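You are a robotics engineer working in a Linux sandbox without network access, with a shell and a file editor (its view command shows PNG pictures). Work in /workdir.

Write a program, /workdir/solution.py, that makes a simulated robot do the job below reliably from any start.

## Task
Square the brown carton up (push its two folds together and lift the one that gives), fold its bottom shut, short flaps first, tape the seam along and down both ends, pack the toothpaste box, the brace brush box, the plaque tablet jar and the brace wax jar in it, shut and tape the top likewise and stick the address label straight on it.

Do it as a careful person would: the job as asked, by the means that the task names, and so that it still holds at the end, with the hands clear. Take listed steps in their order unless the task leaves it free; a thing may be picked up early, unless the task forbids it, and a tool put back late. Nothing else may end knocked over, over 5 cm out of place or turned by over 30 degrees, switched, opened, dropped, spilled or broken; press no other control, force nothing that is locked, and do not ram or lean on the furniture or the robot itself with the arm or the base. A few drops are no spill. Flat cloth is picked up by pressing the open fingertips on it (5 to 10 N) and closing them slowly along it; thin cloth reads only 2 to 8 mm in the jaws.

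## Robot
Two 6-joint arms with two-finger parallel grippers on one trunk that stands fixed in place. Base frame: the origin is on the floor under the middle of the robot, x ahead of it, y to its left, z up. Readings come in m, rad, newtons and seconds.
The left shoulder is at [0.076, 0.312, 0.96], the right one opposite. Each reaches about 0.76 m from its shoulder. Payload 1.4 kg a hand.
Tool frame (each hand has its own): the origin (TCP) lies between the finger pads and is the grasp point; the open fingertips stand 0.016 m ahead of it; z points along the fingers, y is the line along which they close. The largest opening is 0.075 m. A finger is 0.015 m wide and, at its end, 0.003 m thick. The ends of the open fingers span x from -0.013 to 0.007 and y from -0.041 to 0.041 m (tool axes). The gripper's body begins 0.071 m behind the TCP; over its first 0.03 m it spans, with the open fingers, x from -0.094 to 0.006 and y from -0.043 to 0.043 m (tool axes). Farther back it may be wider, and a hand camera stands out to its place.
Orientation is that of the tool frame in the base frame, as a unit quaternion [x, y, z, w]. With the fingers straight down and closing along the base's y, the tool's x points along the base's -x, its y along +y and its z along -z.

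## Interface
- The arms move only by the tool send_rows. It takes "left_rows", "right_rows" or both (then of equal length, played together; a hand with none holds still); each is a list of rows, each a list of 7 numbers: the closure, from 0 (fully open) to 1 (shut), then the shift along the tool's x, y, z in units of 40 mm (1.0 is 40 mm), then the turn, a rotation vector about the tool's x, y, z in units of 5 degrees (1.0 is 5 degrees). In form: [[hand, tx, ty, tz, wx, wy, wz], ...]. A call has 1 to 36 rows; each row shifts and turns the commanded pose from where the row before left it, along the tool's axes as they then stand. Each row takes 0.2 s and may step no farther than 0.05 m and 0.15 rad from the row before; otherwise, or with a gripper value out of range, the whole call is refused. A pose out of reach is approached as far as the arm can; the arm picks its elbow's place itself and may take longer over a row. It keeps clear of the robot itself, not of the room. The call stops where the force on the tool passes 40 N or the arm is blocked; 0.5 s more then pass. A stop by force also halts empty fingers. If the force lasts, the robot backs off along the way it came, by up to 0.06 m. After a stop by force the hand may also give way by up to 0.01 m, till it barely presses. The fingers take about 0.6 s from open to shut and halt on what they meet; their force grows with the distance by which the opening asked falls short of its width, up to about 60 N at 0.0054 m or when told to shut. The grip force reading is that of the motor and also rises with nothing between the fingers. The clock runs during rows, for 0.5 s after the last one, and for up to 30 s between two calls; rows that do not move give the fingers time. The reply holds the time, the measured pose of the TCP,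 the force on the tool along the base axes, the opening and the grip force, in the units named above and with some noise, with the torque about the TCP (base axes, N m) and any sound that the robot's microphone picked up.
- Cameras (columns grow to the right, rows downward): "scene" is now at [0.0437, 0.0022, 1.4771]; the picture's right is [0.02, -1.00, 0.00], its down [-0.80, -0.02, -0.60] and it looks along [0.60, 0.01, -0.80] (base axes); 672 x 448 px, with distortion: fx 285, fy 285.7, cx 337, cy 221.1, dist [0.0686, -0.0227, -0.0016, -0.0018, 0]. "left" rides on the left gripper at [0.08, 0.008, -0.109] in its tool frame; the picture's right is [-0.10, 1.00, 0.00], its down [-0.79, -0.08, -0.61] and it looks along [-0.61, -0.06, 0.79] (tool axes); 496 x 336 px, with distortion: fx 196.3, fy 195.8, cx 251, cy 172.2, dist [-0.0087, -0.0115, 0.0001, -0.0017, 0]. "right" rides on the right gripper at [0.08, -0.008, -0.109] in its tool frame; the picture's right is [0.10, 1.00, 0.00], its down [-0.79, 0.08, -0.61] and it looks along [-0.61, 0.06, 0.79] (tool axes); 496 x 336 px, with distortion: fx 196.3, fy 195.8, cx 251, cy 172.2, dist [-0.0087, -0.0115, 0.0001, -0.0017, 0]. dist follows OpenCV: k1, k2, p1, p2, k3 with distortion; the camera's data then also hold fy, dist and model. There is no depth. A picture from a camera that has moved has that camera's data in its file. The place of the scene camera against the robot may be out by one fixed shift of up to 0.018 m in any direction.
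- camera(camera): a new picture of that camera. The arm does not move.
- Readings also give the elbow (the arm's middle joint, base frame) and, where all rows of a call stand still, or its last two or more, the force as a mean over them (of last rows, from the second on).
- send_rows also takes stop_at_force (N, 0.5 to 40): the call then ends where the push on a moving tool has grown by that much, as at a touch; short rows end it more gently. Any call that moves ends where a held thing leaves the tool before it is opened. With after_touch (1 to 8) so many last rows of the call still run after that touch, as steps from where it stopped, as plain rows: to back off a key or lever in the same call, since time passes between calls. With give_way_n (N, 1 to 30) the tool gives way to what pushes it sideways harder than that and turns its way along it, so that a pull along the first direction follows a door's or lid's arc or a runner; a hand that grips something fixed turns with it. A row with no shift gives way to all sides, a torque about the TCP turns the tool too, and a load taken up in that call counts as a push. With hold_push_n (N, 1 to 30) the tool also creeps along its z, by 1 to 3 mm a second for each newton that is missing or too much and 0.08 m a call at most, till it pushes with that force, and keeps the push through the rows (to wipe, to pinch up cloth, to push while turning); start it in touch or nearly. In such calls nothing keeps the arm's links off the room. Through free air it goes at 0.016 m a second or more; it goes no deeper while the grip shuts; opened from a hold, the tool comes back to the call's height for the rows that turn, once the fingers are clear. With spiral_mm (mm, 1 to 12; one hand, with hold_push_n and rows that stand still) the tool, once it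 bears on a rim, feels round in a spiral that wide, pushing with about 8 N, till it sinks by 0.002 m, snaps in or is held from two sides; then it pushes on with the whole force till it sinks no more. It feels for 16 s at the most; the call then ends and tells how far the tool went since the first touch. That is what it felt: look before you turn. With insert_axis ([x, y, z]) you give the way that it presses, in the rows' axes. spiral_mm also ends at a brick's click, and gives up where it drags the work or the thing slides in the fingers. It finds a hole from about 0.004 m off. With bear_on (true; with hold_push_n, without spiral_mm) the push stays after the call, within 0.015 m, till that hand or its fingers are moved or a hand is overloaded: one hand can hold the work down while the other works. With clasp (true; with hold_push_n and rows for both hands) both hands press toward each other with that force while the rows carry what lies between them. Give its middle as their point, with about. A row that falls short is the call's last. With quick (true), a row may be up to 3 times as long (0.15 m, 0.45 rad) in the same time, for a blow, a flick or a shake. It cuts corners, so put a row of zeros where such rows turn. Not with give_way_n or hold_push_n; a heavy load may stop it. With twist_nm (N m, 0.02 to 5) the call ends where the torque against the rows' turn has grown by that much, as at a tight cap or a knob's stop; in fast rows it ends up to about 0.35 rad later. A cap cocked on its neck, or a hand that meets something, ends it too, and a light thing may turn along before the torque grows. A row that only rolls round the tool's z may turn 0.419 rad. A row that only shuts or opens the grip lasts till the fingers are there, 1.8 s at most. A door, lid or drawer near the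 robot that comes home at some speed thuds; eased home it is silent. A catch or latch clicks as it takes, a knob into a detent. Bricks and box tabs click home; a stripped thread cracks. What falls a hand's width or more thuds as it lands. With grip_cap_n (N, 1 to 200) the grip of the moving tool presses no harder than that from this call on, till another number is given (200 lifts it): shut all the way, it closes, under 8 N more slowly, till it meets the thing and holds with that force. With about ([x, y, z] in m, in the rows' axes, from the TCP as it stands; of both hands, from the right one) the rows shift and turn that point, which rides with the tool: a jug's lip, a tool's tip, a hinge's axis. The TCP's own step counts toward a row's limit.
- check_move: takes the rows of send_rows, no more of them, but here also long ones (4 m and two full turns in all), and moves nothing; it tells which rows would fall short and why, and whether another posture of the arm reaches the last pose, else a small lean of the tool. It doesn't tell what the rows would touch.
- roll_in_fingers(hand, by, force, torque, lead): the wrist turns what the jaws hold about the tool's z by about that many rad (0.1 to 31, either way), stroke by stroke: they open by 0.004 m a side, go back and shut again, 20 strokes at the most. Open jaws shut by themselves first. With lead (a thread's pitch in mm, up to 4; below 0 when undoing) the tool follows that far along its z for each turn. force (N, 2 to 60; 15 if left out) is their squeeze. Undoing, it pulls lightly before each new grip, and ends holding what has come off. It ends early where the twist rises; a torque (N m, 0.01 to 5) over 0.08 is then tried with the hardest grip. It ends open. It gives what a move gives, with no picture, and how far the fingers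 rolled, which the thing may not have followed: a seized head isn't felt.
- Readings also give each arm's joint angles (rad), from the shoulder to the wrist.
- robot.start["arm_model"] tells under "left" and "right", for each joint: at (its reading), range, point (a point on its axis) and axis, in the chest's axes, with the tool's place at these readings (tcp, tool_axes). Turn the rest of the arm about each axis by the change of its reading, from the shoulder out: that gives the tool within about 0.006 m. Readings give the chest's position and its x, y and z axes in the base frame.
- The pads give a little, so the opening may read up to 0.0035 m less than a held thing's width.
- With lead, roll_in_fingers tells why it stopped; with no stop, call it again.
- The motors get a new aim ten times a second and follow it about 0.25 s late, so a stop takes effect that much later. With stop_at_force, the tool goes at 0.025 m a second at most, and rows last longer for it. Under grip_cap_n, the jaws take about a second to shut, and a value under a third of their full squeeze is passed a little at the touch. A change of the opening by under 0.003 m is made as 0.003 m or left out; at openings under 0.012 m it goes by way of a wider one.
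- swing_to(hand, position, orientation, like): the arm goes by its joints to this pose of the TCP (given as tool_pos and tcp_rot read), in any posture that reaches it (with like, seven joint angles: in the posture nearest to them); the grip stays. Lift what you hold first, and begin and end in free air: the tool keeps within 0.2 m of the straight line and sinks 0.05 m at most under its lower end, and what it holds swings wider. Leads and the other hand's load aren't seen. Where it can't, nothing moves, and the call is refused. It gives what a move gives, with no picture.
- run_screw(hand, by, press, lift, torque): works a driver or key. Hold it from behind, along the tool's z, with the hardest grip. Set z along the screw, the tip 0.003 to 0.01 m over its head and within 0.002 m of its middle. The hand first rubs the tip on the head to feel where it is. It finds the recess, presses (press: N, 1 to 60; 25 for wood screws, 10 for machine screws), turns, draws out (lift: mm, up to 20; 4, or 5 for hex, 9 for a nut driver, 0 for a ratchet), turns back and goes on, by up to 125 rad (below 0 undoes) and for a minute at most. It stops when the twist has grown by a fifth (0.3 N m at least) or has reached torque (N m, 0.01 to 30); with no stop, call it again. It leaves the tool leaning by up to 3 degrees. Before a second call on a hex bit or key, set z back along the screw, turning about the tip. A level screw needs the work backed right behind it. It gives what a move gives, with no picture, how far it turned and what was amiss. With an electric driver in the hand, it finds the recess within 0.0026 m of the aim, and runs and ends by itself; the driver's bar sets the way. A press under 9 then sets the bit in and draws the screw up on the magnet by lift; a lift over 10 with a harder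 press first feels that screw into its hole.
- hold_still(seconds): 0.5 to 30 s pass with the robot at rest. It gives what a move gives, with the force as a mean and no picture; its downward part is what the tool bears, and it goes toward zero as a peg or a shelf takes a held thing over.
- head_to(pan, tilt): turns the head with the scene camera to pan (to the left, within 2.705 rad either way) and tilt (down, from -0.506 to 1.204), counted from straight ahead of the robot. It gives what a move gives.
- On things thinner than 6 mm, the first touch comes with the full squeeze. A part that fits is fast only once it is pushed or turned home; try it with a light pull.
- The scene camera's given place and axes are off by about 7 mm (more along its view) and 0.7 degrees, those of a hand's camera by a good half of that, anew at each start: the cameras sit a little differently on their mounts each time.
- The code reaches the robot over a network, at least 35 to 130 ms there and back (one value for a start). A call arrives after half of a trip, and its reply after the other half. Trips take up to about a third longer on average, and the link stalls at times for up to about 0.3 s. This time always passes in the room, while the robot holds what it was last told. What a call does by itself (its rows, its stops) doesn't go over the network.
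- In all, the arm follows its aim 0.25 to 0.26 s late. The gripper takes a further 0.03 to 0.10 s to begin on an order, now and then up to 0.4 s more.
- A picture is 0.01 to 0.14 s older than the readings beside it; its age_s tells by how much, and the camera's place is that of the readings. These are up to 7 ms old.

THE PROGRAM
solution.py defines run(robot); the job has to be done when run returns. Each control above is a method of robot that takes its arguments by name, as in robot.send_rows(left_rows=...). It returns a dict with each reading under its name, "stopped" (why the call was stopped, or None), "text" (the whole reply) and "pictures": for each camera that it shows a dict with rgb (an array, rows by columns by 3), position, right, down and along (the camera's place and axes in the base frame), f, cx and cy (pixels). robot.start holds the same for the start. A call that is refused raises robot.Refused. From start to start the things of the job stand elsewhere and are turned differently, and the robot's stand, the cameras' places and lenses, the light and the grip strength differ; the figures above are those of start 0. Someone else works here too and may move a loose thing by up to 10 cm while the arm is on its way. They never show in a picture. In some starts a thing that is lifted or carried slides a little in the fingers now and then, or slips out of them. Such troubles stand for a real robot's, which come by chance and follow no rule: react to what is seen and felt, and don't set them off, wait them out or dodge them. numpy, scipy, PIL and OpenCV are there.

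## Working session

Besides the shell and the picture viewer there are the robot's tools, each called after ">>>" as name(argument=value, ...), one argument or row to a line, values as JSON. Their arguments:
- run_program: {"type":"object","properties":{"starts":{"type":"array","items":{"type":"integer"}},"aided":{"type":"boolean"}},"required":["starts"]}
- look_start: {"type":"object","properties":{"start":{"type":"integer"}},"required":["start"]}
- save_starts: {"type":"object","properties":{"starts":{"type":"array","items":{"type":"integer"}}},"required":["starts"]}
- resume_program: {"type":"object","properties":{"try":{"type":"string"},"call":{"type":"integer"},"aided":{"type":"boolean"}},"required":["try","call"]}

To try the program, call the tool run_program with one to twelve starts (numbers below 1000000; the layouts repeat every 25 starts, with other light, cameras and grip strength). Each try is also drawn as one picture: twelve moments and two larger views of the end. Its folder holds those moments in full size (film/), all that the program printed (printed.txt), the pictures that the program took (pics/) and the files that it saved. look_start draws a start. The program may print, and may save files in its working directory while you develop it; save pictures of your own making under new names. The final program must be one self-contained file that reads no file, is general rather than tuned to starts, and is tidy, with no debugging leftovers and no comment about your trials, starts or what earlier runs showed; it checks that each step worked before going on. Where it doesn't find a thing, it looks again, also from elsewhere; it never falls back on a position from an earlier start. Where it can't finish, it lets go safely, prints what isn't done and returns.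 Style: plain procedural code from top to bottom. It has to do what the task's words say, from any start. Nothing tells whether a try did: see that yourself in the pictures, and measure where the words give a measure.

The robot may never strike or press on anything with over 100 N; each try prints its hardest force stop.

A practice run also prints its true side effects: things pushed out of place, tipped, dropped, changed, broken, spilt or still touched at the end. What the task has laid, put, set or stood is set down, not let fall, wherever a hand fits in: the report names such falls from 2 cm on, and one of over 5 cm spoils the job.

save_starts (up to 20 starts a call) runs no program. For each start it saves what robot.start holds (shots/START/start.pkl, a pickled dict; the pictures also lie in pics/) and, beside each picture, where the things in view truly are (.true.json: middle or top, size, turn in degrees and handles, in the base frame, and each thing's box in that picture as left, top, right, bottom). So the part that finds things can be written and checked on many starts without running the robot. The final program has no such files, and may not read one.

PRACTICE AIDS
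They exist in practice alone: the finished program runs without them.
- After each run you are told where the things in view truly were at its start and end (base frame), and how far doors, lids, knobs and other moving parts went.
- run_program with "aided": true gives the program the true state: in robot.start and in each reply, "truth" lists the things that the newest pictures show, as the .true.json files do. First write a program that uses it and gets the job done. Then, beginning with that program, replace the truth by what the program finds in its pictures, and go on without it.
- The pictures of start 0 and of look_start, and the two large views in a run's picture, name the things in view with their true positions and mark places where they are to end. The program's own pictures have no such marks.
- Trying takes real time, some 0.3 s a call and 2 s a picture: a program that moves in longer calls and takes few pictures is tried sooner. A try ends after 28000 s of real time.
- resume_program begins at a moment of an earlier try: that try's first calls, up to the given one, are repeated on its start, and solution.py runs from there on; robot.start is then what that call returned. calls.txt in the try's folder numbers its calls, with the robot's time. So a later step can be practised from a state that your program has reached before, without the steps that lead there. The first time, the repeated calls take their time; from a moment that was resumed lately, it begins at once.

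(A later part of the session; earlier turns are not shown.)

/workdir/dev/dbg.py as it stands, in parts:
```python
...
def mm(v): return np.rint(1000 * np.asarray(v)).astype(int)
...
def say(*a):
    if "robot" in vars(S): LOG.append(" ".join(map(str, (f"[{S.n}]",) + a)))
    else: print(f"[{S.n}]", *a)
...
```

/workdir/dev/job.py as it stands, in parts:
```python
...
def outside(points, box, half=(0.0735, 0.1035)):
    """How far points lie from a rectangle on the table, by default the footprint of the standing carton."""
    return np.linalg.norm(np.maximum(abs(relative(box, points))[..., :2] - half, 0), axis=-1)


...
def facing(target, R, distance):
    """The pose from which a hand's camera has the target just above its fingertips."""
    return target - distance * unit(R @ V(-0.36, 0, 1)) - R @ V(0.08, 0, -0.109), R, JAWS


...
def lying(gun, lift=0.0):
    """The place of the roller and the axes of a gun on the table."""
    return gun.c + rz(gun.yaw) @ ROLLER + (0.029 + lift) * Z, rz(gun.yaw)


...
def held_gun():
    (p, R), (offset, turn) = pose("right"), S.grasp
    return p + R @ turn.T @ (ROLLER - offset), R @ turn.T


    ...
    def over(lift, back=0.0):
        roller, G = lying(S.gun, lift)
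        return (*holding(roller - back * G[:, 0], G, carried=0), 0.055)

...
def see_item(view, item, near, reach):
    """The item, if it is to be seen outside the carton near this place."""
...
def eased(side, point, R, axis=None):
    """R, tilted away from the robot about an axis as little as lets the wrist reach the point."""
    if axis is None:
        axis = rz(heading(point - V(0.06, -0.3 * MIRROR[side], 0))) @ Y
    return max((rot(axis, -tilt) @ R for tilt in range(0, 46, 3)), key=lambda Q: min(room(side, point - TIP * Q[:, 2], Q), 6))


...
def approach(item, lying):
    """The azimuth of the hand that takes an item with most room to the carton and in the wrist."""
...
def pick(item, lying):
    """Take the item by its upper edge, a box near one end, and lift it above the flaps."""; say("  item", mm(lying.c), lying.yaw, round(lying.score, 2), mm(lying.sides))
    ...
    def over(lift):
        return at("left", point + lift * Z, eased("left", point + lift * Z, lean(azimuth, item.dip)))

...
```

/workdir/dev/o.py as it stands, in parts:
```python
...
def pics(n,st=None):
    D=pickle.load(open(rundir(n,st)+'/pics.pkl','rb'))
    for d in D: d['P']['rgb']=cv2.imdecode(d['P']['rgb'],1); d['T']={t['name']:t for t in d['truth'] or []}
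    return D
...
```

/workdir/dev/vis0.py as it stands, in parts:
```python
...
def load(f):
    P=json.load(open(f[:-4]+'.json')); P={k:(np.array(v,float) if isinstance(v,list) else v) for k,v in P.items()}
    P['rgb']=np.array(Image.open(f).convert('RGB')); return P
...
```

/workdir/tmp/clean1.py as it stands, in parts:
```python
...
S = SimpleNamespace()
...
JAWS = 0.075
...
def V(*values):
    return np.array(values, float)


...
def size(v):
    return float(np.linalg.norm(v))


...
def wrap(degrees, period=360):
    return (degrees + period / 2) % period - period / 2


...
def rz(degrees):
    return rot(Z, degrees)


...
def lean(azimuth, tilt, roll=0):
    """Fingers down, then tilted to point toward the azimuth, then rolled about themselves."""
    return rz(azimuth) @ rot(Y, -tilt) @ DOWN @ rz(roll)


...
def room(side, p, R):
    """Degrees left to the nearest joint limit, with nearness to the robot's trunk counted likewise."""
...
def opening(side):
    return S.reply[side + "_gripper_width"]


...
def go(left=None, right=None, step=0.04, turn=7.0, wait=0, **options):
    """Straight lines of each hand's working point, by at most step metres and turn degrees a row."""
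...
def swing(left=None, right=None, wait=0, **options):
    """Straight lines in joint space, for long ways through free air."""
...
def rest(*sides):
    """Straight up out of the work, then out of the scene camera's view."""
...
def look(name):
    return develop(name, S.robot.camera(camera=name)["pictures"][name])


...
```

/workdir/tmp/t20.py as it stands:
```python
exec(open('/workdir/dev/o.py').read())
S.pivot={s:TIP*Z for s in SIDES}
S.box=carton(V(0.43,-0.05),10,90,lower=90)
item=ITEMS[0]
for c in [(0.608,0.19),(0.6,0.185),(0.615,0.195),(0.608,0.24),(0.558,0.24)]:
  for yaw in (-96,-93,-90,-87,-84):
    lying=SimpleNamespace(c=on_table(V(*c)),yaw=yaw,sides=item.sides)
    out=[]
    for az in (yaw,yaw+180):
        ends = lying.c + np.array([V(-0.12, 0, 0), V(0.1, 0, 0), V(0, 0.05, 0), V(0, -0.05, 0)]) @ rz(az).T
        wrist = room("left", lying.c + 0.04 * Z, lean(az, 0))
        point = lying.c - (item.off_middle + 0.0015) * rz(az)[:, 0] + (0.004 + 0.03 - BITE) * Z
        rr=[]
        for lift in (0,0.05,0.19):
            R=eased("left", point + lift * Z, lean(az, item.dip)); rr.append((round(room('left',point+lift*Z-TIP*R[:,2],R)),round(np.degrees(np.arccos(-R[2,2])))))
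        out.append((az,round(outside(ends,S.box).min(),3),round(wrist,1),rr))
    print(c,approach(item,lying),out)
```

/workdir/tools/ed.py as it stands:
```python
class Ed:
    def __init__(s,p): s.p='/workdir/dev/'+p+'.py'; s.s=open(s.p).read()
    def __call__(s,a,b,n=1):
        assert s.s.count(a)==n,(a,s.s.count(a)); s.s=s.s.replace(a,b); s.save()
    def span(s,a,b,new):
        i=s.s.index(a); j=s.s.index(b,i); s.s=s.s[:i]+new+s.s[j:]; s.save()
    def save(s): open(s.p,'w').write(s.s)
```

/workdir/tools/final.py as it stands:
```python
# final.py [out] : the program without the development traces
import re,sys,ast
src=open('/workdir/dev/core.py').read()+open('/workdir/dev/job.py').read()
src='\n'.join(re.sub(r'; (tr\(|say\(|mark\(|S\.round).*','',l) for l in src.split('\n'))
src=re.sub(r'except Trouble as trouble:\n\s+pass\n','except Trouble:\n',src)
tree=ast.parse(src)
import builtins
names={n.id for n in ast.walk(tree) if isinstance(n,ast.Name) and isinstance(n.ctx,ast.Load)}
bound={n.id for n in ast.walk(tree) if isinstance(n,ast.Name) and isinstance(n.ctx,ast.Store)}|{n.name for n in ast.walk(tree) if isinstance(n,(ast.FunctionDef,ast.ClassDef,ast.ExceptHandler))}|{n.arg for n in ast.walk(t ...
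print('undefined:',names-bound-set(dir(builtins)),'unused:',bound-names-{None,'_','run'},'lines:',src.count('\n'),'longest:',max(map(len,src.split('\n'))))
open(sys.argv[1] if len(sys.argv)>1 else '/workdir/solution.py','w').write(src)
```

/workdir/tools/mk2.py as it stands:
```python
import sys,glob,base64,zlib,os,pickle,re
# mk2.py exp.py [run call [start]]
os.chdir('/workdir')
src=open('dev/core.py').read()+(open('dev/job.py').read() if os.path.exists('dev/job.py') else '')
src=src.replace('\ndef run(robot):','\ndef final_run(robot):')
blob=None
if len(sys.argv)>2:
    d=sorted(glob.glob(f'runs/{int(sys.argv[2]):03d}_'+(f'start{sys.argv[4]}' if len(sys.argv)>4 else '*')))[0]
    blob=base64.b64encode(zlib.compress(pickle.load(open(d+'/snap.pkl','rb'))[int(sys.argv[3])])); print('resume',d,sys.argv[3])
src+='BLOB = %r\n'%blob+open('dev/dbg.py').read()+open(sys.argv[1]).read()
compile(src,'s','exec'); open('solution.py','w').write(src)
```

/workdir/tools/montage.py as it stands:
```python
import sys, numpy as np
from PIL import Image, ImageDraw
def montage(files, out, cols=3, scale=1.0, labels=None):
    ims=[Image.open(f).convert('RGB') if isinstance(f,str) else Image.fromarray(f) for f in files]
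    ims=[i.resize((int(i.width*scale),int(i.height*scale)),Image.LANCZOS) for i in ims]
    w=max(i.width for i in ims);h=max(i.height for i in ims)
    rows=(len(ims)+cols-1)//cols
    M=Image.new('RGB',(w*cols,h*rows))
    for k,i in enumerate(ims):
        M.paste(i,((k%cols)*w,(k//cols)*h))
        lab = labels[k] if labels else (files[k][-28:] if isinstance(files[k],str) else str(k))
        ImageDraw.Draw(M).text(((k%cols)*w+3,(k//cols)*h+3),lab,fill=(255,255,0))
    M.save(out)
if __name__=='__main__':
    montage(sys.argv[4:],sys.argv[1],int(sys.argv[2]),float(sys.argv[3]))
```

View /workdir/tmp/m.png

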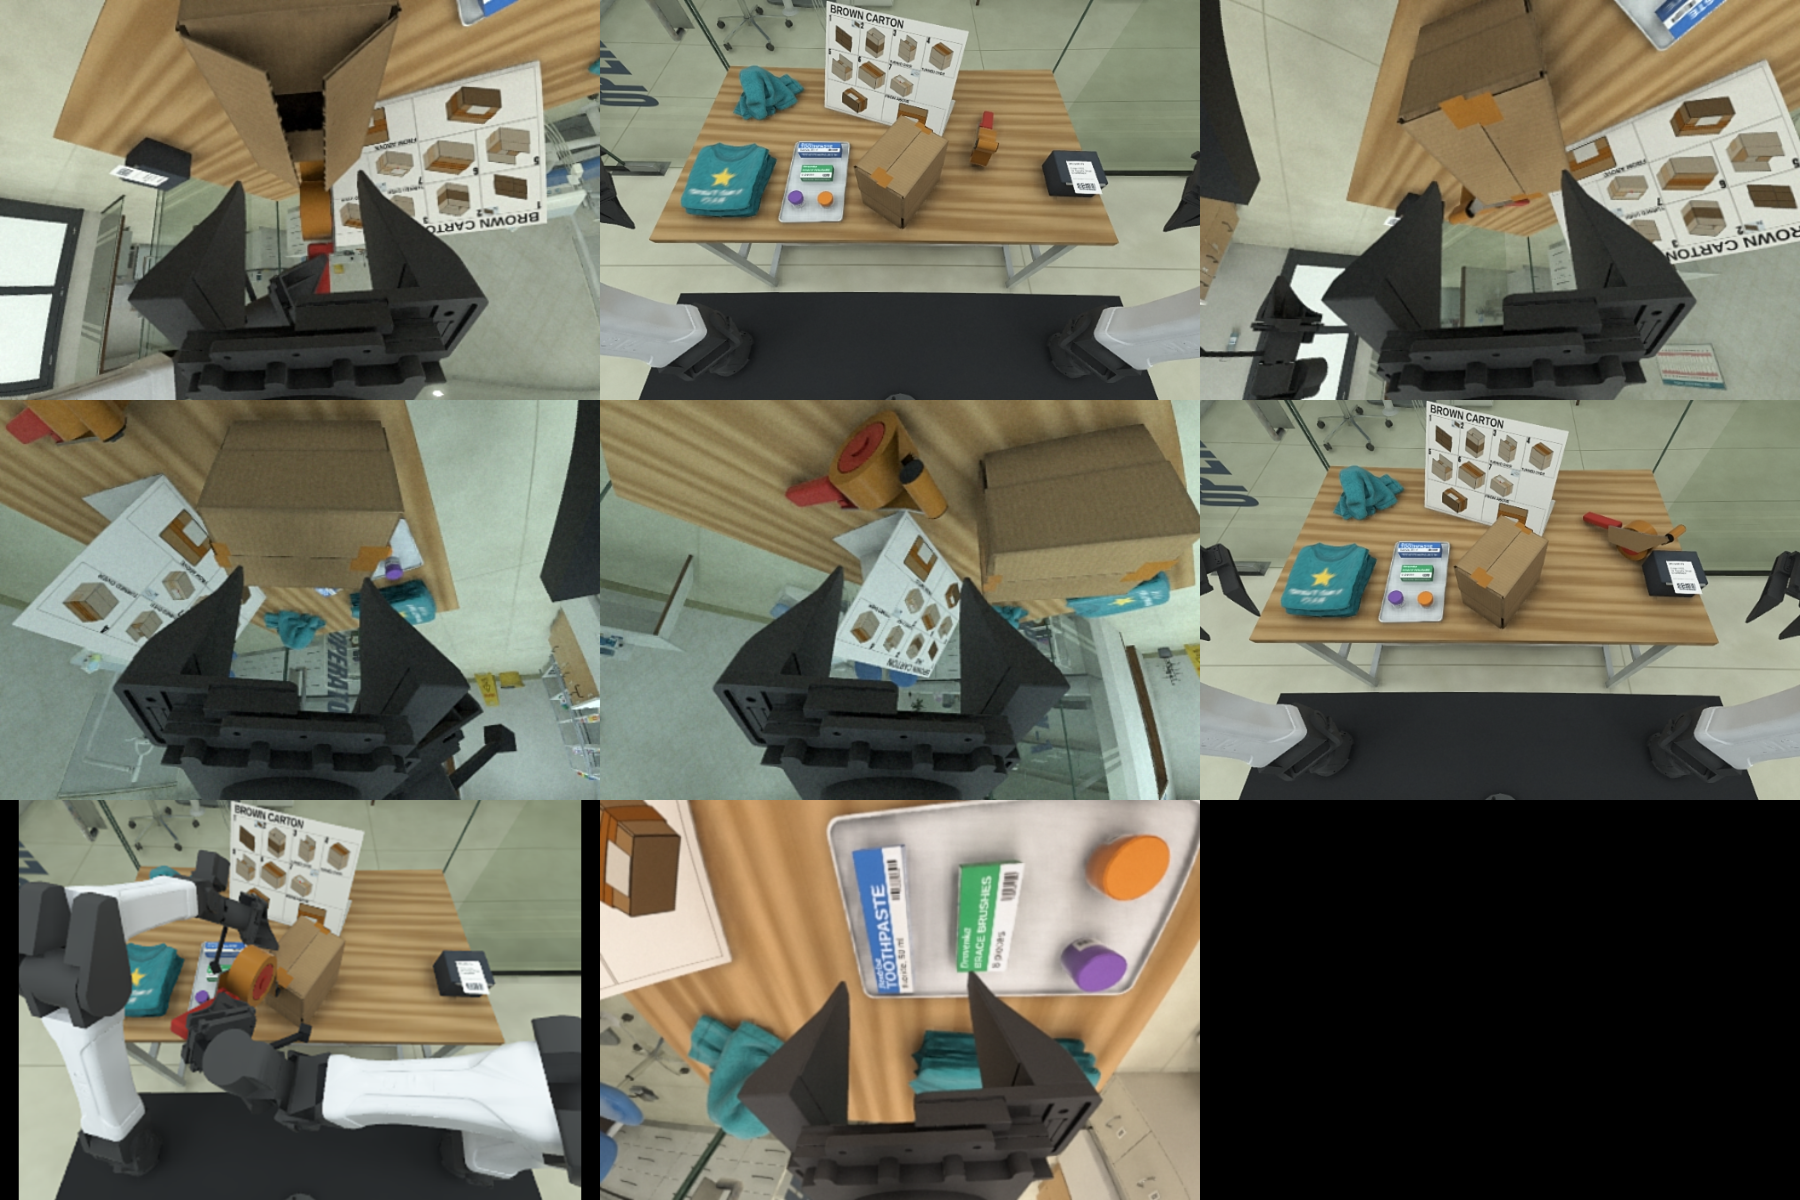

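```bash
cd /workdir && python3 - <<'E'
import sys
sys.path.insert(0,'tools')
from ed import Ed
e=Ed('job')
e.span('def approach(item, lying):','def pick(item, lying):','''def approach(item, lying, before=None):
    """The azimuth of the hand that takes an item with most room to the carton and in the wrist, near to one chosen before."""
    def merit(azimuth):
        ends = lying.c + np.array([V(-0.12, 0, 0), V(0.1, 0, 0), V(0, 0.05, 0), V(0, -0.05, 0)]) @ rz(azimuth).T
        R = lean(azimuth, 0)
        wrist = room("left", lying.c + 0.04 * Z, eased("left", lying.c + 0.1 * Z, R) if item.off_middle else R)
        turn = 0.00005 * abs(wrap(azimuth + 90 * bool(item.off_middle))) if before is None else 0.0002 * abs(wrap(azimuth - before))
        return min(outside(ends, S.box).min(), 0.02) + 0.002 * min(wrist, 6 if item.off_middle else 10) - turn

    return max(range(-90, 91, 30) if lying.yaw is None else (lying.yaw, lying.yaw + 180), key=merit)


def locate(item):
    """Look for the item outside the carton: in the scene picture or else from over the tray, then from right above it."""
    rest()
    near, azimuth = see_item(look("scene"), item, S.tray.c - 0.05 * Y, 0.3), None
    if not near:
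        swing(left=facing(S.tray.c - 0.08 * X, lean(-20, 15), 0.36), wait=1)
        near = see_item(look("left"), item, S.tray.c - 0.05 * Y, 0.3)
    for _ in range(4):
        if near:
            azimuth = approach(item, near, azimuth)
            swing(left=facing(near.c + near.sides[2] * Z, eased("left", near.c + 0.1 * Z, lean(azimuth, 0)), 0.21), wait=1)
            before, near = near, see_item(look("left"), item, near.c, 0.15)
            if near and size(near.c - before.c) < 0.03:
                near.azimuth = approach(item, near, azimuth)
                return near


''')
e("azimuth, (_, width, height) = approach(item, lying), lying.sides","azimuth, (_, width, height) = lying.azimuth, lying.sides")
e("go(left=(*over(0.05)[:2], min(width + 0.028, JAWS)), step=0.03)","swing(left=(*over(0.05)[:2], min(width + 0.028, JAWS)))")
E
grep -n "def where" -A14 dev/dbg.py; grep -n "def tr" -A10 dev/dbg.py;  grep -n "def gn" -A8 dev/dbg.py; cat dev/e2.py; python3 tmp/t20.py | cut -c1-24 | tr '\n' ';'; python3 tools/mk2.py dev/e2.py
```

```text
75:def where():
76-    h = "".join(w[0] for w in S.heard)
77-    return mm(relative(S.box, held_gun()[0] - on_top(0, 0) + S.box.c)), h
78-def lab():
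79-    t = TRUTH.get("address label")
80-    return (mm(relative(S.box, V(*t["centre"]))), round(wrap(t["yaw"] - S.box.yaw, 180)), t["tilt"], t["foot_top_z"]) if t else ()
81-def frames(e):
82-    import traceback
83-    return " ".join(f"{f.name}:{f.lineno}" for f in traceback.extract_tb(e.__traceback__) if f.name not in ("attempt", "require", "play", "travel", "go", "<lambda>"))
84-def gn():
85-    t = TRUTH.get("red tape gun")
86-    return (mm(pose("right")[0]), round(1000 * opening("right"), 1), round(S.reply["right_grip_force"])) + ((mm(t["centre"]), t["yaw"], t["tilt"], t["foot_top_z"], mm(t["handles"][0])) if t else ())
39:def tr(*a):
40-    if "truth" not in S.robot.start: return say(*a)
41-    S.robot.camera(camera="scene"); say(*a, np.rint(force("left")).astype(int), np.rint(force("right")).astype(int), flaps())
42-def mark(name):
43-    b = S.box; seen = {t["name"][13:]: t for t in getattr(S, "seen", []) if t["name"].startswith("brown carton")}
44-    q = carton_quads(b); walls = q[::3].mean(1)
45-    e = [min((walls - t["centre"] for t in [t]).__next__(), key=size) for k, t in seen.items() if k in ("", "back wall", "left wall", "right wall")]
46-    say("MARK", name, mm(b.c[:2]), f"yaw {b.yaw:.1f} skew {b.skew:.1f}", np.rint(b.upper).astype(int), "err", mm(np.median(e, 0)) if e else "", flaps())
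47-_sight = sight
48-def sight(view, shape, brown=True):
49-    r = _sight(view, shape, brown)
84:def gn():
85-    t = TRUTH.get("red tape gun")
86-    return (mm(pose("right")[0]), round(1000 * opening("right"), 1), round(S.reply["right_grip_force"])) + ((mm(t["centre"]), t["yaw"], t["tilt"], t["foot_top_z"], mm(t["handles"][0])) if t else ())
def main():
    final_run(S.robot)
(0.608, 0.19) -96 [(-96,;(0.608, 0.19) -93 [(-93,;(0.608, 0.19) -90 [(-90,;(0.608, 0.19) -87 [(-87,;(0.608, 0.19) -84 [(-84,;(0.6, 0.185) -96 [(-96, ;(0.6, 0.185) -93 [(-93, ;(0.6, 0.185) -90 [(-90, ;(0.6, 0.185) -87 [(-87, ;(0.6, 0.185) -84 [(-84, ;(0.615, 0.195) -96 [(-96;(0.615, 0.195) -93 [(-93;(0.615, 0.195) -90 [(-90;(0.615, 0.195) -87 [(-87;(0.615, 0.195) -84 [(-84;(0.608, 0.24) -96 [(-96,;(0.608, 0.24) -93 [(-93,;(0.608, 0.24) -90 [(-90,;(0.608, 0.24) -87 [(-87,;(0.608, 0.24) -84 [(-84,;(0.558, 0.24) -96 [(-96,;(0.558, 0.24) -93 [(-93,;(0.558, 0.24) -90 [(-90,;(0.558, 0.24) -87 [(-87,;(0.558, 0.24) -84 [(-84,;
```

```bash
cd /workdir && cat > dev/e3.py <<'E'
_where=where
def where():
    t=TRUTH.get("red tape gun")
    if not t: return _where()
    roller,G=held_gun()
    return (*_where(), "true-in-gun", mm((V(*t["centre"])-roller)@G), mm((V(*t["handles"][0])-roller)@G) if t.get("handles") else "", round(1000*opening("right"),1))
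_mark=mark
class Done(Exception): pass
def mark(name):
    _mark(name)
    if name=="brace brush box": raise Done()
def main():
    try: final_run(S.robot)
    except Done: say("done")
E
sed -n 1,38p dev/dbg.py; cat tools/mk2.py; python3 tools/mk2.py dev/e3.py
```

```text
# ================================================================ development harness
import pickle, base64, zlib, time, copy
np.set_printoptions(precision=3, suppress=True, linewidth=200)
SNAP = {}; TRUTH = {}; PICS = []; MASKS = []
def snapshot():
    d = {k: v for k, v in vars(S).items() if k not in ("robot", "view", "seen")}
    d["reply"] = {k: v for k, v in S.reply.items() if k.startswith(("left", "right", "text"))}
    return pickle.dumps(d)
class Counted:
    def __init__(s, r): s._r = r; s.Refused = r.Refused; s.start = r.start
    def __getattr__(s, k):
        f = getattr(s._r, k)
        def g(**kw):
            SNAP[S.n] = snapshot(); S.n += 1
            r = f(**kw)
            if r.get("truth"):
                S.seen = r["truth"]
                for t in r["truth"]: TRUTH[t["name"]] = t
            if k == "camera":
                P = dict(r["pictures"][kw["camera"]]); P["rgb"] = cv2.imencode(".png", P["rgb"])[1]
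                PICS.append(dict(n=S.n, name=kw["camera"], P=P, truth=r.get("truth"), S=SNAP[S.n - 1]))
            if k == "send_rows":
                odd = [l for l in r["text"].split("\n") if l and not l.startswith(("left_", "right_", "chest", "head", "t:", "left joints", "right joints", "heard: rip", "heard: snap", "truth", "stops so far"))]
                if r["stopped"] or odd: say("!!", r["stopped"] or "", " / ".join(odd)[:300])
            return r
        return g
def mm(v): return np.rint(1000 * np.asarray(v)).astype(int)
def force(side): return V(*S.reply[side + "_contact_force"])
LOG = []
def say(*a):
    if "robot" in vars(S): LOG.append(" ".join(map(str, (f"[{S.n}]",) + a)))
    else: print(f"[{S.n}]", *a)
def flaps():
    tr = {t["name"][13:]: t for t in getattr(S, "seen", []) if t["name"].startswith("brown carton")}
    out = " ".join(f"{''.join(w[0] for w in k.split()).upper()}={t['now']:.0f}" for k, t in sorted(tr.items()) if "now" in t and abs(t["now"]) >= 1.5 and k not in ("back wall", "right wall") and not ("bottom" in k and t["now"] > 89.4 and getattr(S, "round", 0) == 1))
    if "" in tr: out += f" |{mm(tr['']['centre'])} {tr['']['yaw']:.0f} {tr['']['tilt']}"
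    return out
import sys,glob,base64,zlib,os,pickle,re
# mk2.py exp.py [run call [start]]
os.chdir('/workdir')
src=open('dev/core.py').read()+(open('dev/job.py').read() if os.path.exists('dev/job.py') else '')
src=src.replace('\ndef run(robot):','\ndef final_run(robot):')
blob=None
if len(sys.argv)>2:
    d=sorted(glob.glob(f'runs/{int(sys.argv[2]):03d}_'+(f'start{sys.argv[4]}' if len(sys.argv)>4 else '*')))[0]
    blob=base64.b64encode(zlib.compress(pickle.load(open(d+'/snap.pkl','rb'))[int(sys.argv[3])])); print('resume',d,sys.argv[3])
src+='BLOB = %r\n'%blob+open('dev/dbg.py').read()+open(sys.argv[1]).read()
compile(src,'s','exec'); open('solution.py','w').write(src)
```

>>> run_program(
  starts=[21,20],
  aided=true,
)

```text
start 21: the program ran to its end; ended at 714 s after 355 calls; force stops 0; side effects: none; picture: runs/110_start21/film.png
truly, at the start (base frame, m): brown carton middle [0.479, -0.009, 0.742], turned -76.0 degrees; toothpaste box middle [0.607, 0.251, 0.759], turned -89.0 degrees; brown carton inside top [0.436, -0.02, 0.813], turned -76.0 degrees; brace brush box middle [0.524, 0.25, 0.755], turned -89.0 degrees; plaque tablet jar middle [0.428, 0.288, 0.764], turned -89.0 degrees; brace wax jar middle [0.43, 0.21, 0.76], turned -89.0 degrees; address label middle [0.476, -0.485, 0.815], turned -92.0 degrees; folded teal t-shirt middle [0.494, 0.482, 0.792], turned -90.0 degrees; folded teal t-shirt middle [0.495, 0.483, 0.771], turned -89.0 degrees; brown carton back bottom flap middle [0.43, -0.166, 0.751], turned to 0.0 degrees (shut 90.0, open 0.0); folded teal t-shirt middle [0.499, 0.476, 0.75], turned -91.0 degrees; brown carton front bottom flap middle [0.395, -0.031, 0.742], turned to 0.0 degrees (shut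 90.0, open 0.0); brown carton left bottom flap middle [0.392, -0.001, 0.748], turned to 0.0 degrees (shut 90.0, open 0.0); brown carton back wall middle [0.513, -0.145, 0.751], turned to 178.0 degrees (shut 90.0, open 0.0); brown carton left wall middle [0.471, 0.02, 0.748], turned to 2.0 degrees (shut 90.0, open 0.0); brown carton back top flap middle [0.597, -0.124, 0.751], turned to 0.0 degrees (shut 90.0, open 0.0)
truly, at the end (base frame, m): brown carton middle [0.5, 0.019, 0.792], turned -80.0 degrees; toothpaste box middle [0.428, -0.013, 0.761], turned 10.0 degrees; brown carton inside top [0.429, 0.007, 0.748], turned -80.0 degrees; brace brush box middle [0.43, -0.063, 0.758], turned 6.0 degrees; plaque tablet jar middle [0.428, 0.288, 0.764], turned -89.0 degrees; brace wax jar middle [0.43, 0.21, 0.76], turned -89.0 degrees; address label middle [0.476, -0.485, 0.815], turned -92.0 degrees; brown carton back top flap middle [0.36, -0.012, 0.879], turned to 1.3 degrees (shut 90.0, open 0.0); brown carton left top flap middle [0.412, 0.104, 0.875], turned to -0.0 degrees (shut 90.0, open 0.0); brown carton front top flap middle [0.5, 0.019, 0.879], turned to -0.5 degrees (shut 90.0, open 0.0); brown carton right top flap middle [0.448, -0.097, 0.875], turned to 0.0 degrees (shut 90.0, open 0.0); brown carton back wall middle [0.36, -0.012, 0.792], turned to 92.8 degrees (shut 90.0, open 0.0); brown carton left wall middle [0.412, 0.104, 0.792], turned to 87.2 degrees (shut 90.0, open 0.0); brown carton right wall middle [0.448, -0.097, 0.792], turned to 87.2 degrees (shut 90.0, open 0.0); brown carton left bottom flap middle [0.419, 0.069, 0.746], turned to 90.0 degrees (shut 90.0, open 0.0); brown carton back bottom flap middle [0.395, -0.006, 0.742],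 turned to 90.3 degrees (shut 90.0, open 0.0)
truly, parts that move: brown carton back bottom flap turns from 90 (shut) to 0 (open) degrees: 0 at the start, -18.8 to 90.4 on the way, 90.3 at the end; brown carton front bottom flap turns from 90 (shut) to 0 (open) degrees: 0 at the start, -1.5 to 90.4 on the way, 90.2 at the end; brown carton left bottom flap turns from 90 (shut) to 0 (open) degrees: 0 at the start, 0 to 164.1 on the way, 90 at the end; brown carton back wall turns from 90 (shut) to 0 (open) degrees: 178 at the start, 45 to 178 on the way, 92.8 at the end; brown carton left wall turns from 90 (shut) to 0 (open) degrees: 2 at the start, 2 to 135 on the way, 87.2 at the end; brown carton back top flap turns from 90 (shut) to 0 (open) degrees: 0 at the start, -0.4 to 4.4 on the way, 1.3 at the end; brown carton left top flap turns from 90 (shut) to 0 (open) degrees: 0 at the start, 0 to 0 on the way, -0 at the end; brown carton front top flap turns from 90 (shut) to 0 (open) degrees: 0 at the start, -15 to 4.2 on the way, -0.5 at the end

start 20: the program ran to its end; ended at 691 s after 347 calls; force stops 0; side effects: none; picture: runs/110_start20/film.png
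truly, at the start (base frame, m): brown carton middle [0.471, -0.055, 0.742], turned -92.0 degrees; toothpaste box middle [0.608, 0.19, 0.759], turned -90.0 degrees; brown carton inside top [0.427, -0.053, 0.813], turned -92.0 degrees; brace brush box middle [0.525, 0.19, 0.755], turned -90.0 degrees; plaque tablet jar middle [0.43, 0.23, 0.764], turned -90.0 degrees; brace wax jar middle [0.43, 0.152, 0.76], turned -90.0 degrees; address label middle [0.419, -0.537, 0.815], turned -83.0 degrees; brown carton back bottom flap middle [0.38, -0.191, 0.751], turned to 0.0 degrees (shut 90.0, open 0.0); brown carton front bottom flap middle [0.385, -0.052, 0.742], turned to 0.0 degrees (shut 90.0, open 0.0); brown carton left bottom flap middle [0.39, -0.022, 0.748], turned to 0.0 degrees (shut 90.0, open 0.0); brown carton back wall middle [0.466, -0.194, 0.751], turned to 178.0 degrees (shut 90.0, open 0.0); brown carton left wall middle [0.472, -0.025, 0.748], turned to 2.0 degrees (shut 90.0, open 0.0); folded teal t-shirt middle [0.494, 0.432, 0.792], turned -90.0 degrees; folded teal t-shirt middle [0.495, 0.433, 0.771], turned -89.0 degrees; brown carton back top flap middle [0.553, -0.198, 0.751], turned to 0.0 degrees (shut 90.0, open 0.0); brown carton front top flap middle [0.558, -0.058, 0.742], turned to 0.0 degrees (shut 90.0, open 0.0)
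truly, at the end (base frame, m): brown carton middle [0.491, -0.042, 0.792], turned -81.0 degrees; toothpaste box middle [0.422, -0.073, 0.761], turned 10.0 degrees; brown carton inside top [0.42, -0.054, 0.748], turned -81.0 degrees; brace brush box middle [0.429, -0.126, 0.758], turned 5.0 degrees; brace wax jar middle [0.43, 0.152, 0.76], turned -90.0 degrees; address label middle [0.419, -0.537, 0.815], turned -83.0 degrees; brown carton back top flap middle [0.35, -0.072, 0.879], turned to -0.2 degrees (shut 90.0, open 0.0); brown carton left top flap middle [0.403, 0.044, 0.875], turned to 0.0 degrees (shut 90.0, open 0.0); brown carton front top flap middle [0.492, -0.042, 0.879], turned to -2.3 degrees (shut 90.0, open 0.0); brown carton right top flap middle [0.437, -0.157, 0.875], turned to 0.0 degrees (shut 90.0, open 0.0); brown carton left wall middle [0.403, 0.044, 0.792], turned to 87.2 degrees (shut 90.0, open 0.0); brown carton back wall middle [0.35, -0.072, 0.792], turned to 92.8 degrees (shut 90.0, open 0.0); brown carton right wall middle [0.437, -0.157, 0.792], turned to 87.2 degrees (shut 90.0, open 0.0); brown carton left bottom flap middle [0.411, 0.009, 0.746], turned to 89.9 degrees (shut 90.0, open 0.0); brown carton back bottom flap middle [0.385, -0.066, 0.742], turned to 90.2 degrees (shut 90.0, open 0.0); brown carton front bottom flap middle [0.455, -0.048, 0.742], turned to 90.2 degrees (shut 90.0, open 0.0)
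truly, parts that move: brown carton back bottom flap turns from 90 (shut) to 0 (open) degrees: 0 at the start, -19.8 to 90.4 on the way, 90.2 at the end; brown carton front bottom flap turns from 90 (shut) to 0 (open) degrees: 0 at the start, -1.1 to 90.4 on the way, 90.2 at the end; brown carton left bottom flap turns from 90 (shut) to 0 (open) degrees: 0 at the start, 0 to 165.2 on the way, 89.9 at the end; brown carton back wall turns from 90 (shut) to 0 (open) degrees: 178 at the start, 45 to 178 on the way, 92.8 at the end; brown carton left wall turns from 90 (shut) to 0 (open) degrees: 2 at the start, 2 to 135 on the way, 87.2 at the end; brown carton back top flap turns from 90 (shut) to 0 (open) degrees: 0 at the start, -0.2 to 2.7 on the way, -0.2 at the end; brown carton front top flap turns from 90 (shut) to 0 (open) degrees: 0 at the start, -16.8 to 2.3 on the way, -2.3 at the end; brown carton left top flap turns from 90 (shut) to 0 (open) degrees: 0 at the start, 0 to 0 on the way, 0 at the end
```

```bash
cd /workdir; grep -n -E "MISHAP|aligned|straddle|\] (press|up|land|mid|late|end|edge|down|cut|off|hold) |seam|!!" runs/110_start21/log.txt | cut -c1-150; echo; grep -E "MISHAP|aligned|\] (press|up|land|mid|late) |item|\] at " runs/110_start20/log.txt | cut -c1-130; python3 - <<'E'
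import sys,cv2,glob
import numpy as np
a=cv2.imread('/workdir/runs/109_start21/pics/233_left.png')
b=cv2.imread('/workdir/runs/109_start21/pics/287_left.png')
c=cv2.imread('/workdir/runs/109_start21/pics/289_right.png')
d=cv2.imread('/workdir/runs/109_start21/pics/302_scene.png')
R=lambda im,x0,y0,x1,y1: cv2.resize(im[y0:y1,x0:x1],(600,450),interpolation=cv2.INTER_CUBIC)
cv2.imwrite('/workdir/tmp/m.png',np.vstack([np.hstack([R(a,180,110,340,230),R(b,140,30,340,180)]),np.hstack([R(c,150,40,350,190),R(d,400,100,600,250)])]))
E
```

```text
31:[69] down [0 0 4] [0 0 1] LW=76 |[354  21 861] -79 90
135:[215]   aligned 0.87 -6 -2.0
136:[218] straddle [-1 69 -4] [-1  1 15] [ 2  0 -4] BBF=89 FBF=90 LBF=91 LW=87 RBF=91 |[429 -59 861] -34 90
137:[221] press [  -3 -111  -42] r true-in-gun [-143   62   -2] [-236   42    2] 21.7 [-2  2 16] [ 5 -4 -4] BBF=90 FBF=90 LBF=91 LW=87 RBF=91 |[429 -5
138:[223] up [  -4 -111  -16] rrr true-in-gun [-143   60   -1] [-236   42    2] 21.7 [-2  2 15] [ 4 -4 -5] BBF=90 FBF=90 LBF=91 LW=87 RBF=91 |[429 -59
139:[226] land [ -2 -88  10] rrrr true-in-gun [-143   54   -5] [-236   37    0] 21.7 [ 0  0 14] [3 1 4] BBF=90 FBF=90 LBF=91 LW=87 RBF=91 |[429 -59 86
140:[228] mid [  1 -18  10] rrrrrr true-in-gun [-142   56   -4] [-236   38    0] 21.7 [ 0  0 16] [ 1 -1  4] BBF=90 FBF=90 LBF=91 LW=87 RBF=91 |[429 -5
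141:[233] late [-5 78 11] rrrrrrrrrrrr true-in-gun [-136   53   -5] [-229   34   -1] 21.7 [-1  0 -1] [ 1 -1  2] BBF=90 FBF=90 LBF=91 LW=87 RBF=91 |[42
142:[236] hold [52 23 -6] [ 0  1 19] [0 0 3] BBF=90 FBF=90 LBF=91 LW=87 RBF=91 |[429 -59 861] -34 90
143:[238] end [-4 97 10] rrrrrrrrrrrrr true-in-gun [-136   52   -6] [-228   32   -2] 21.7 [ 0  1 19] [ 0 -2  3] BBF=90 FBF=90 LBF=91 LW=87 RBF=91 |[42
144:[240] edge [  0 124  -7] rrrrrrrrrrrrr true-in-gun [-136   48   -6] [-229   29   -1] 21.7 [ 0  0 19] [ 1  1 -4] BBF=90 FBF=90 LBF=91 LW=87 RBF=91 
145:[242] down [ -6 109 -41] rrrrrrrrrrrrrrrr true-in-gun [-140   46   -7] [-233   28   -2] 21.7 [ 0  1 20] [-4  1 -4] BBF=90 FBF=90 LBF=91 LW=87 RBF=
146:[244] cut 42 [ -3 110 -45] rrrrrrrrrrrrrrrr true-in-gun [-137   47   -7] [-231   29   -2] 21.7 [ 0  1 19] [-2  2 -4] BBF=90 FBF=90 LBF=91 LW=87 RB
147:[246] cut 32 [ -4 113 -44] rrrrrrrrrrrrrrrrs true-in-gun [-137   48   -6] [-231   29   -1] 21.7 [-2  0 20] [-2  0 -5] BBF=90 FBF=90 LBF=91 LW=87 R
148:[248] off [ -3 144 -47] rrrrrrrrrrrrrrrrs true-in-gun [-136   50   -6] [-229   31   -1] 21.7 [ 0  1 19] [ 0  0 -4] BBF=90 FBF=90 LBF=91 LW=87 RBF=
150:[258]   seam 1.0
168:[309] down [3 1 2] [0 0 1] LW=87 |[500  19 793] -80 90

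[217]   aligned 0.92 -8 -1.9
[223] press [  -1 -113  -44] r true-in-gun [-147   56   -3] [-240   38    1] 21.9 [-4  3 16] [ 4 -3 -4] BBF=90 FBF=90 LBF=91 LW=87
[225] up [  -2 -113  -17] rr true-in-gun [-146   56   -4] [-239   38    1] 21.9 [-4  3 15] [ 5 -3 -5] BBF=90 FBF=90 LBF=91 LW=87 R
[228] land [ -1 -91   5] rrr true-in-gun [-147   49   -6] [-241   33   -1] 21.9 [-1  0 15] [0 0 2] BBF=90 FBF=90 LBF=91 LW=87 RBF=
[230] mid [  2 -20   6] rrrrr true-in-gun [-147   51   -5] [-240   33    0] 21.9 [ 0  0 16] [1 0 3] BBF=90 FBF=90 LBF=91 LW=87 RBF
[235] late [ 0 74  9] rrrrrrrrrrr true-in-gun [-142   49   -3] [-236   31    2] 21.9 [-3  0  1] [0 1 3] BBF=90 FBF=90 LBF=91 LW=87
[313]   item [610 186 740] 270 1.06 [125  36  30]
[316] at [-4  2  4] [-2  0  1] [0 0 0] FTF=-2 LW=87 |[498 -41 792] -81 90
[332]   item [517 187 740] 270 1.06 [90 45 22]
[335] at [-2  2  6] [ 1 -1  0] [-2  0 -1] FTF=-2 LW=87 |[490 -42 792] -81 90
```

View /workdir/tmp/m.png

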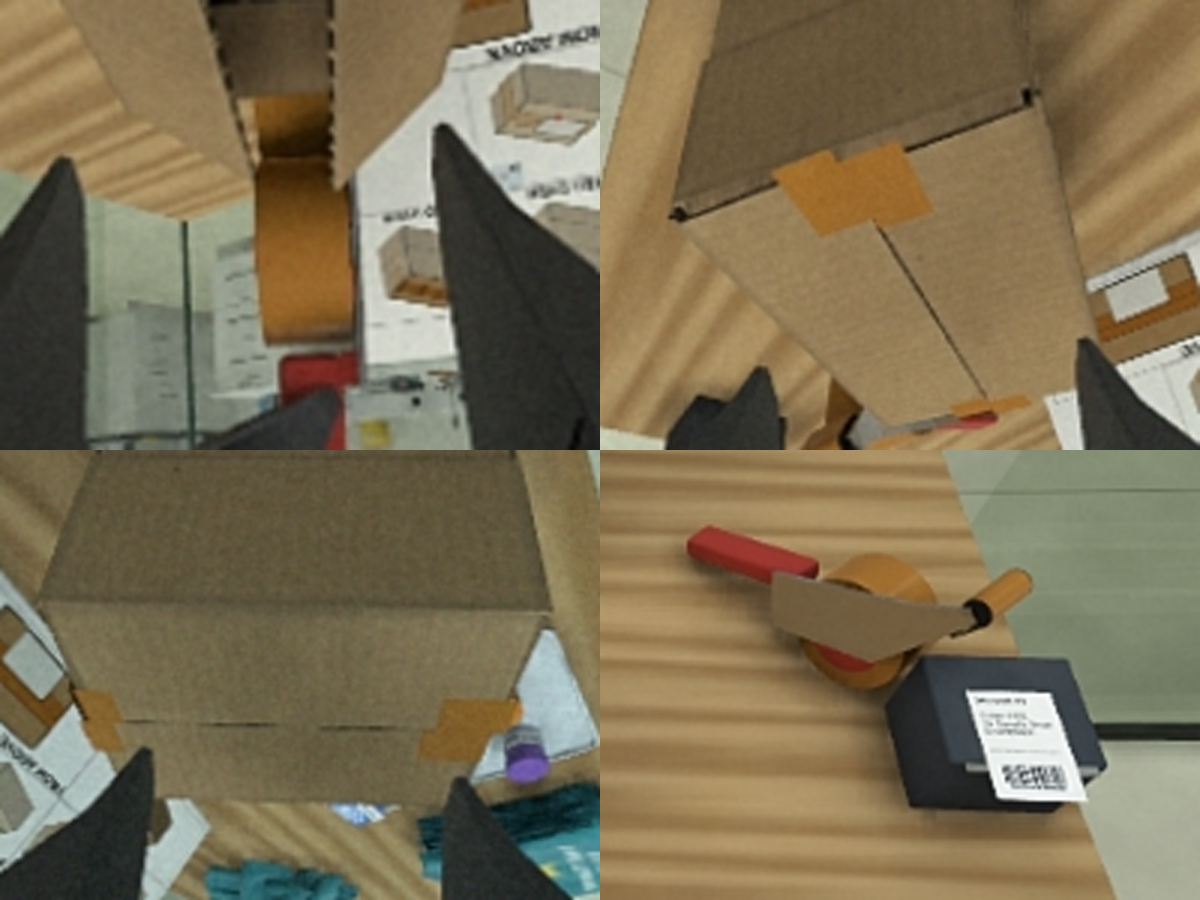

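```bash
cd /workdir && cat > tmp/t21.py <<'E'
exec(open('/workdir/dev/o.py').read())
import json
D=pics(110,21); d=[d for d in D if d['n']==215][0]
a=cv2.imread('/workdir/runs/109_start21/pics/233_left.png'); j=json.load(open('/workdir/runs/109_start21/pics/233_left.json'))
print(np.round(j['position'],4),np.round(d['P']['position'],4),np.round(j['along'],3),np.round(d['P']['along'],3))
b=np.ascontiguousarray(d['P']['rgb'][...,::-1])
R=lambda im,x0,y0,x1,y1: cv2.resize(im[y0:y1,x0:x1],(6*(x1-x0),6*(y1-y0)),interpolation=cv2.INTER_CUBIC)
ims=[R(a,215,110,305,260),R(b,215,110,305,260)]
# scene pictures of the parked gun before the grasp
for f in ('223_right.png',):
    ims.append(cv2.resize(cv2.imread('/workdir/runs/109_start21/pics/'+f)[:,100:400],(540,900)))
cv2.imwrite('/workdir/tmp/m.png',np.hstack(ims))
E
python3 tmp/t21.py; sed -n 183,199p runs/109_start21/calls.txt | awk '{printf "%s:%s:%s ", $1,$2,substr($4,1,1)}'; sed -n 125,136p runs/110_start21/log.txt | cut -c1-140
```

```text
[0.294 0.107 1.075] [0.294 0.105 1.075] [ 0.81  -0.534 -0.243] [ 0.805 -0.541 -0.243]
183:416.3:c 184:419.8:s 185:419.9:c 186:423.4:s 187:423.7:c 188:427.5:s 189:427.6:c 190:428.5:s 191:430.5:s 192:432.4:s 193:434.0:s 194:435.6:s 195:441.5:s 196:443.2:s 197:447.0:s 198:447.1:c 199:448.7:s [189]   sight left 43/0.53/86 [ 0 -1 -2] [ 0.1 -0.2 -0. ] [-1  2]
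[189]   sight right 37/0.58/83 [ 0  0 -1] [ 0.1 -0.2 -0. ] [-1  0]
[189]   sight left 45/0.57/90 [ 1 -1 -2] [-0.  -0.2 -0. ] [0 1]
[189]   sight right 44/0.59/91 [ 0  1 -2] [ 0.1 -0.2 -0. ] [0 0]
[189] MARK far [464   1] yaw 55.3 skew 91.9 [49 90 53 91] err [-9  0  0] LW=87 |[430 -57 861] -34 90
[190]   gun scene [ 440 -335] -6 1 2.25
[190]   ways False ['plain']
[204]   gun scene [ 332 -414] 48 1 2.25
[204]   ways True ['plain', 'reversed', 'from the far side']
[215]   sight left 33/0.61/71 [-1  0 -2] [ 0.1 -0.1 -0.3] [0 0]
[215]   aligned 0.87 -6 -2.0
[218] straddle [-1 69 -4] [-1  1 15] [ 2  0 -4] BBF=89 FBF=90 LBF=91 LW=87 RBF=91 |[429 -59 861] -34 90
```

View /workdir/tmp/m.png

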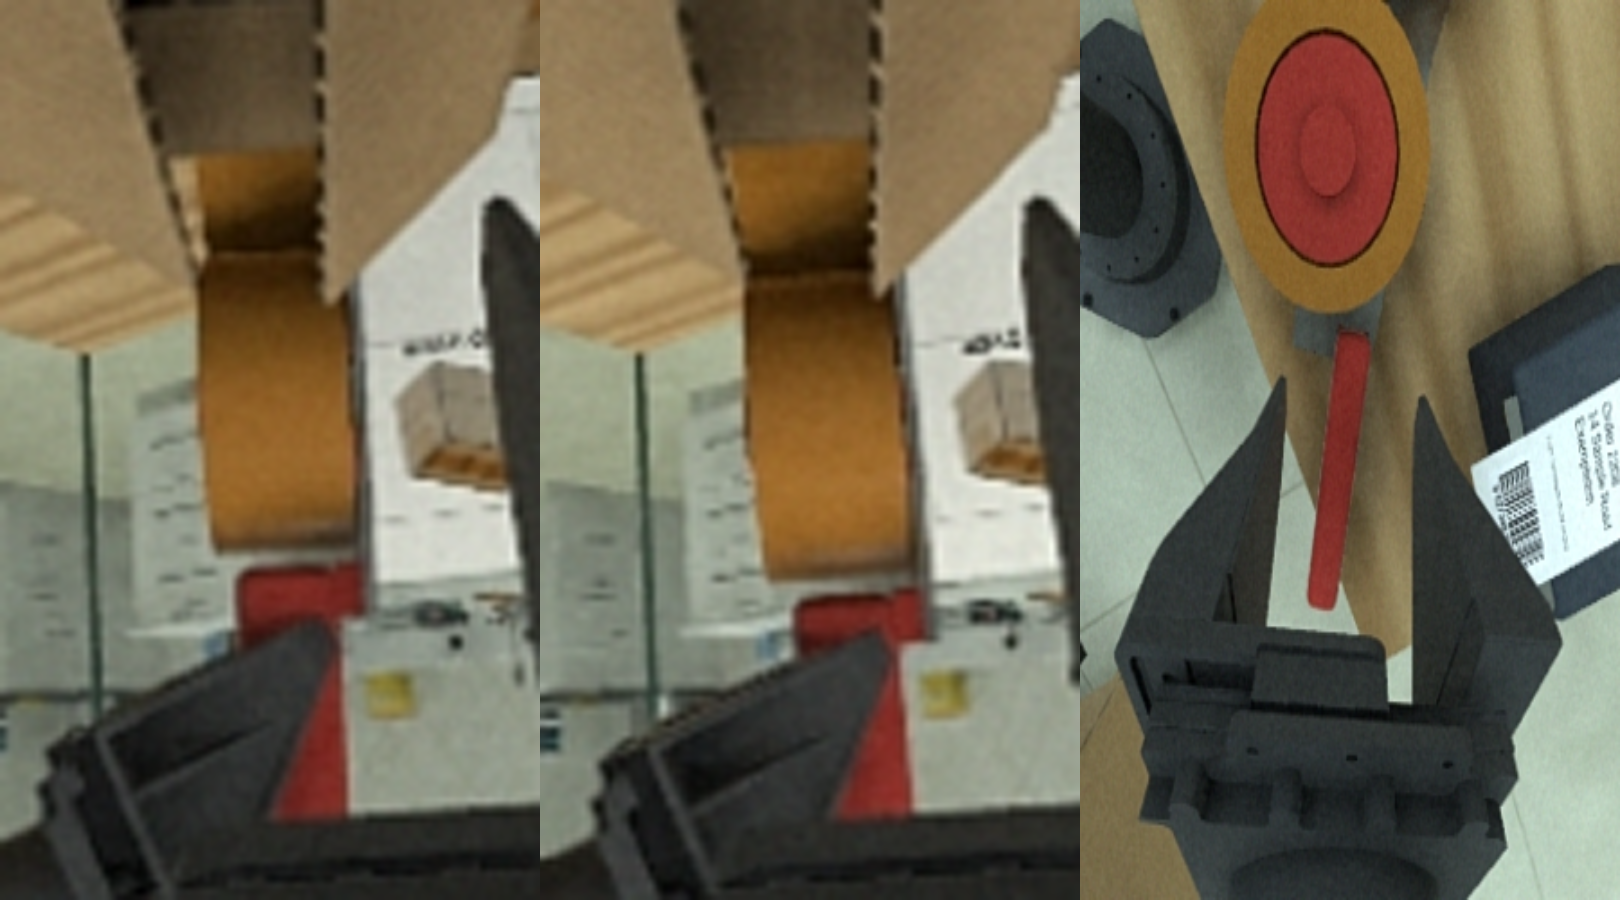

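```bash
cd /workdir && python3 tools/final.py && python3 -m py_compile solution.py && cp solution.py tmp/clean2.py
```

```text
undefined: set() unused: set() lines: 1854 longest: 155
```

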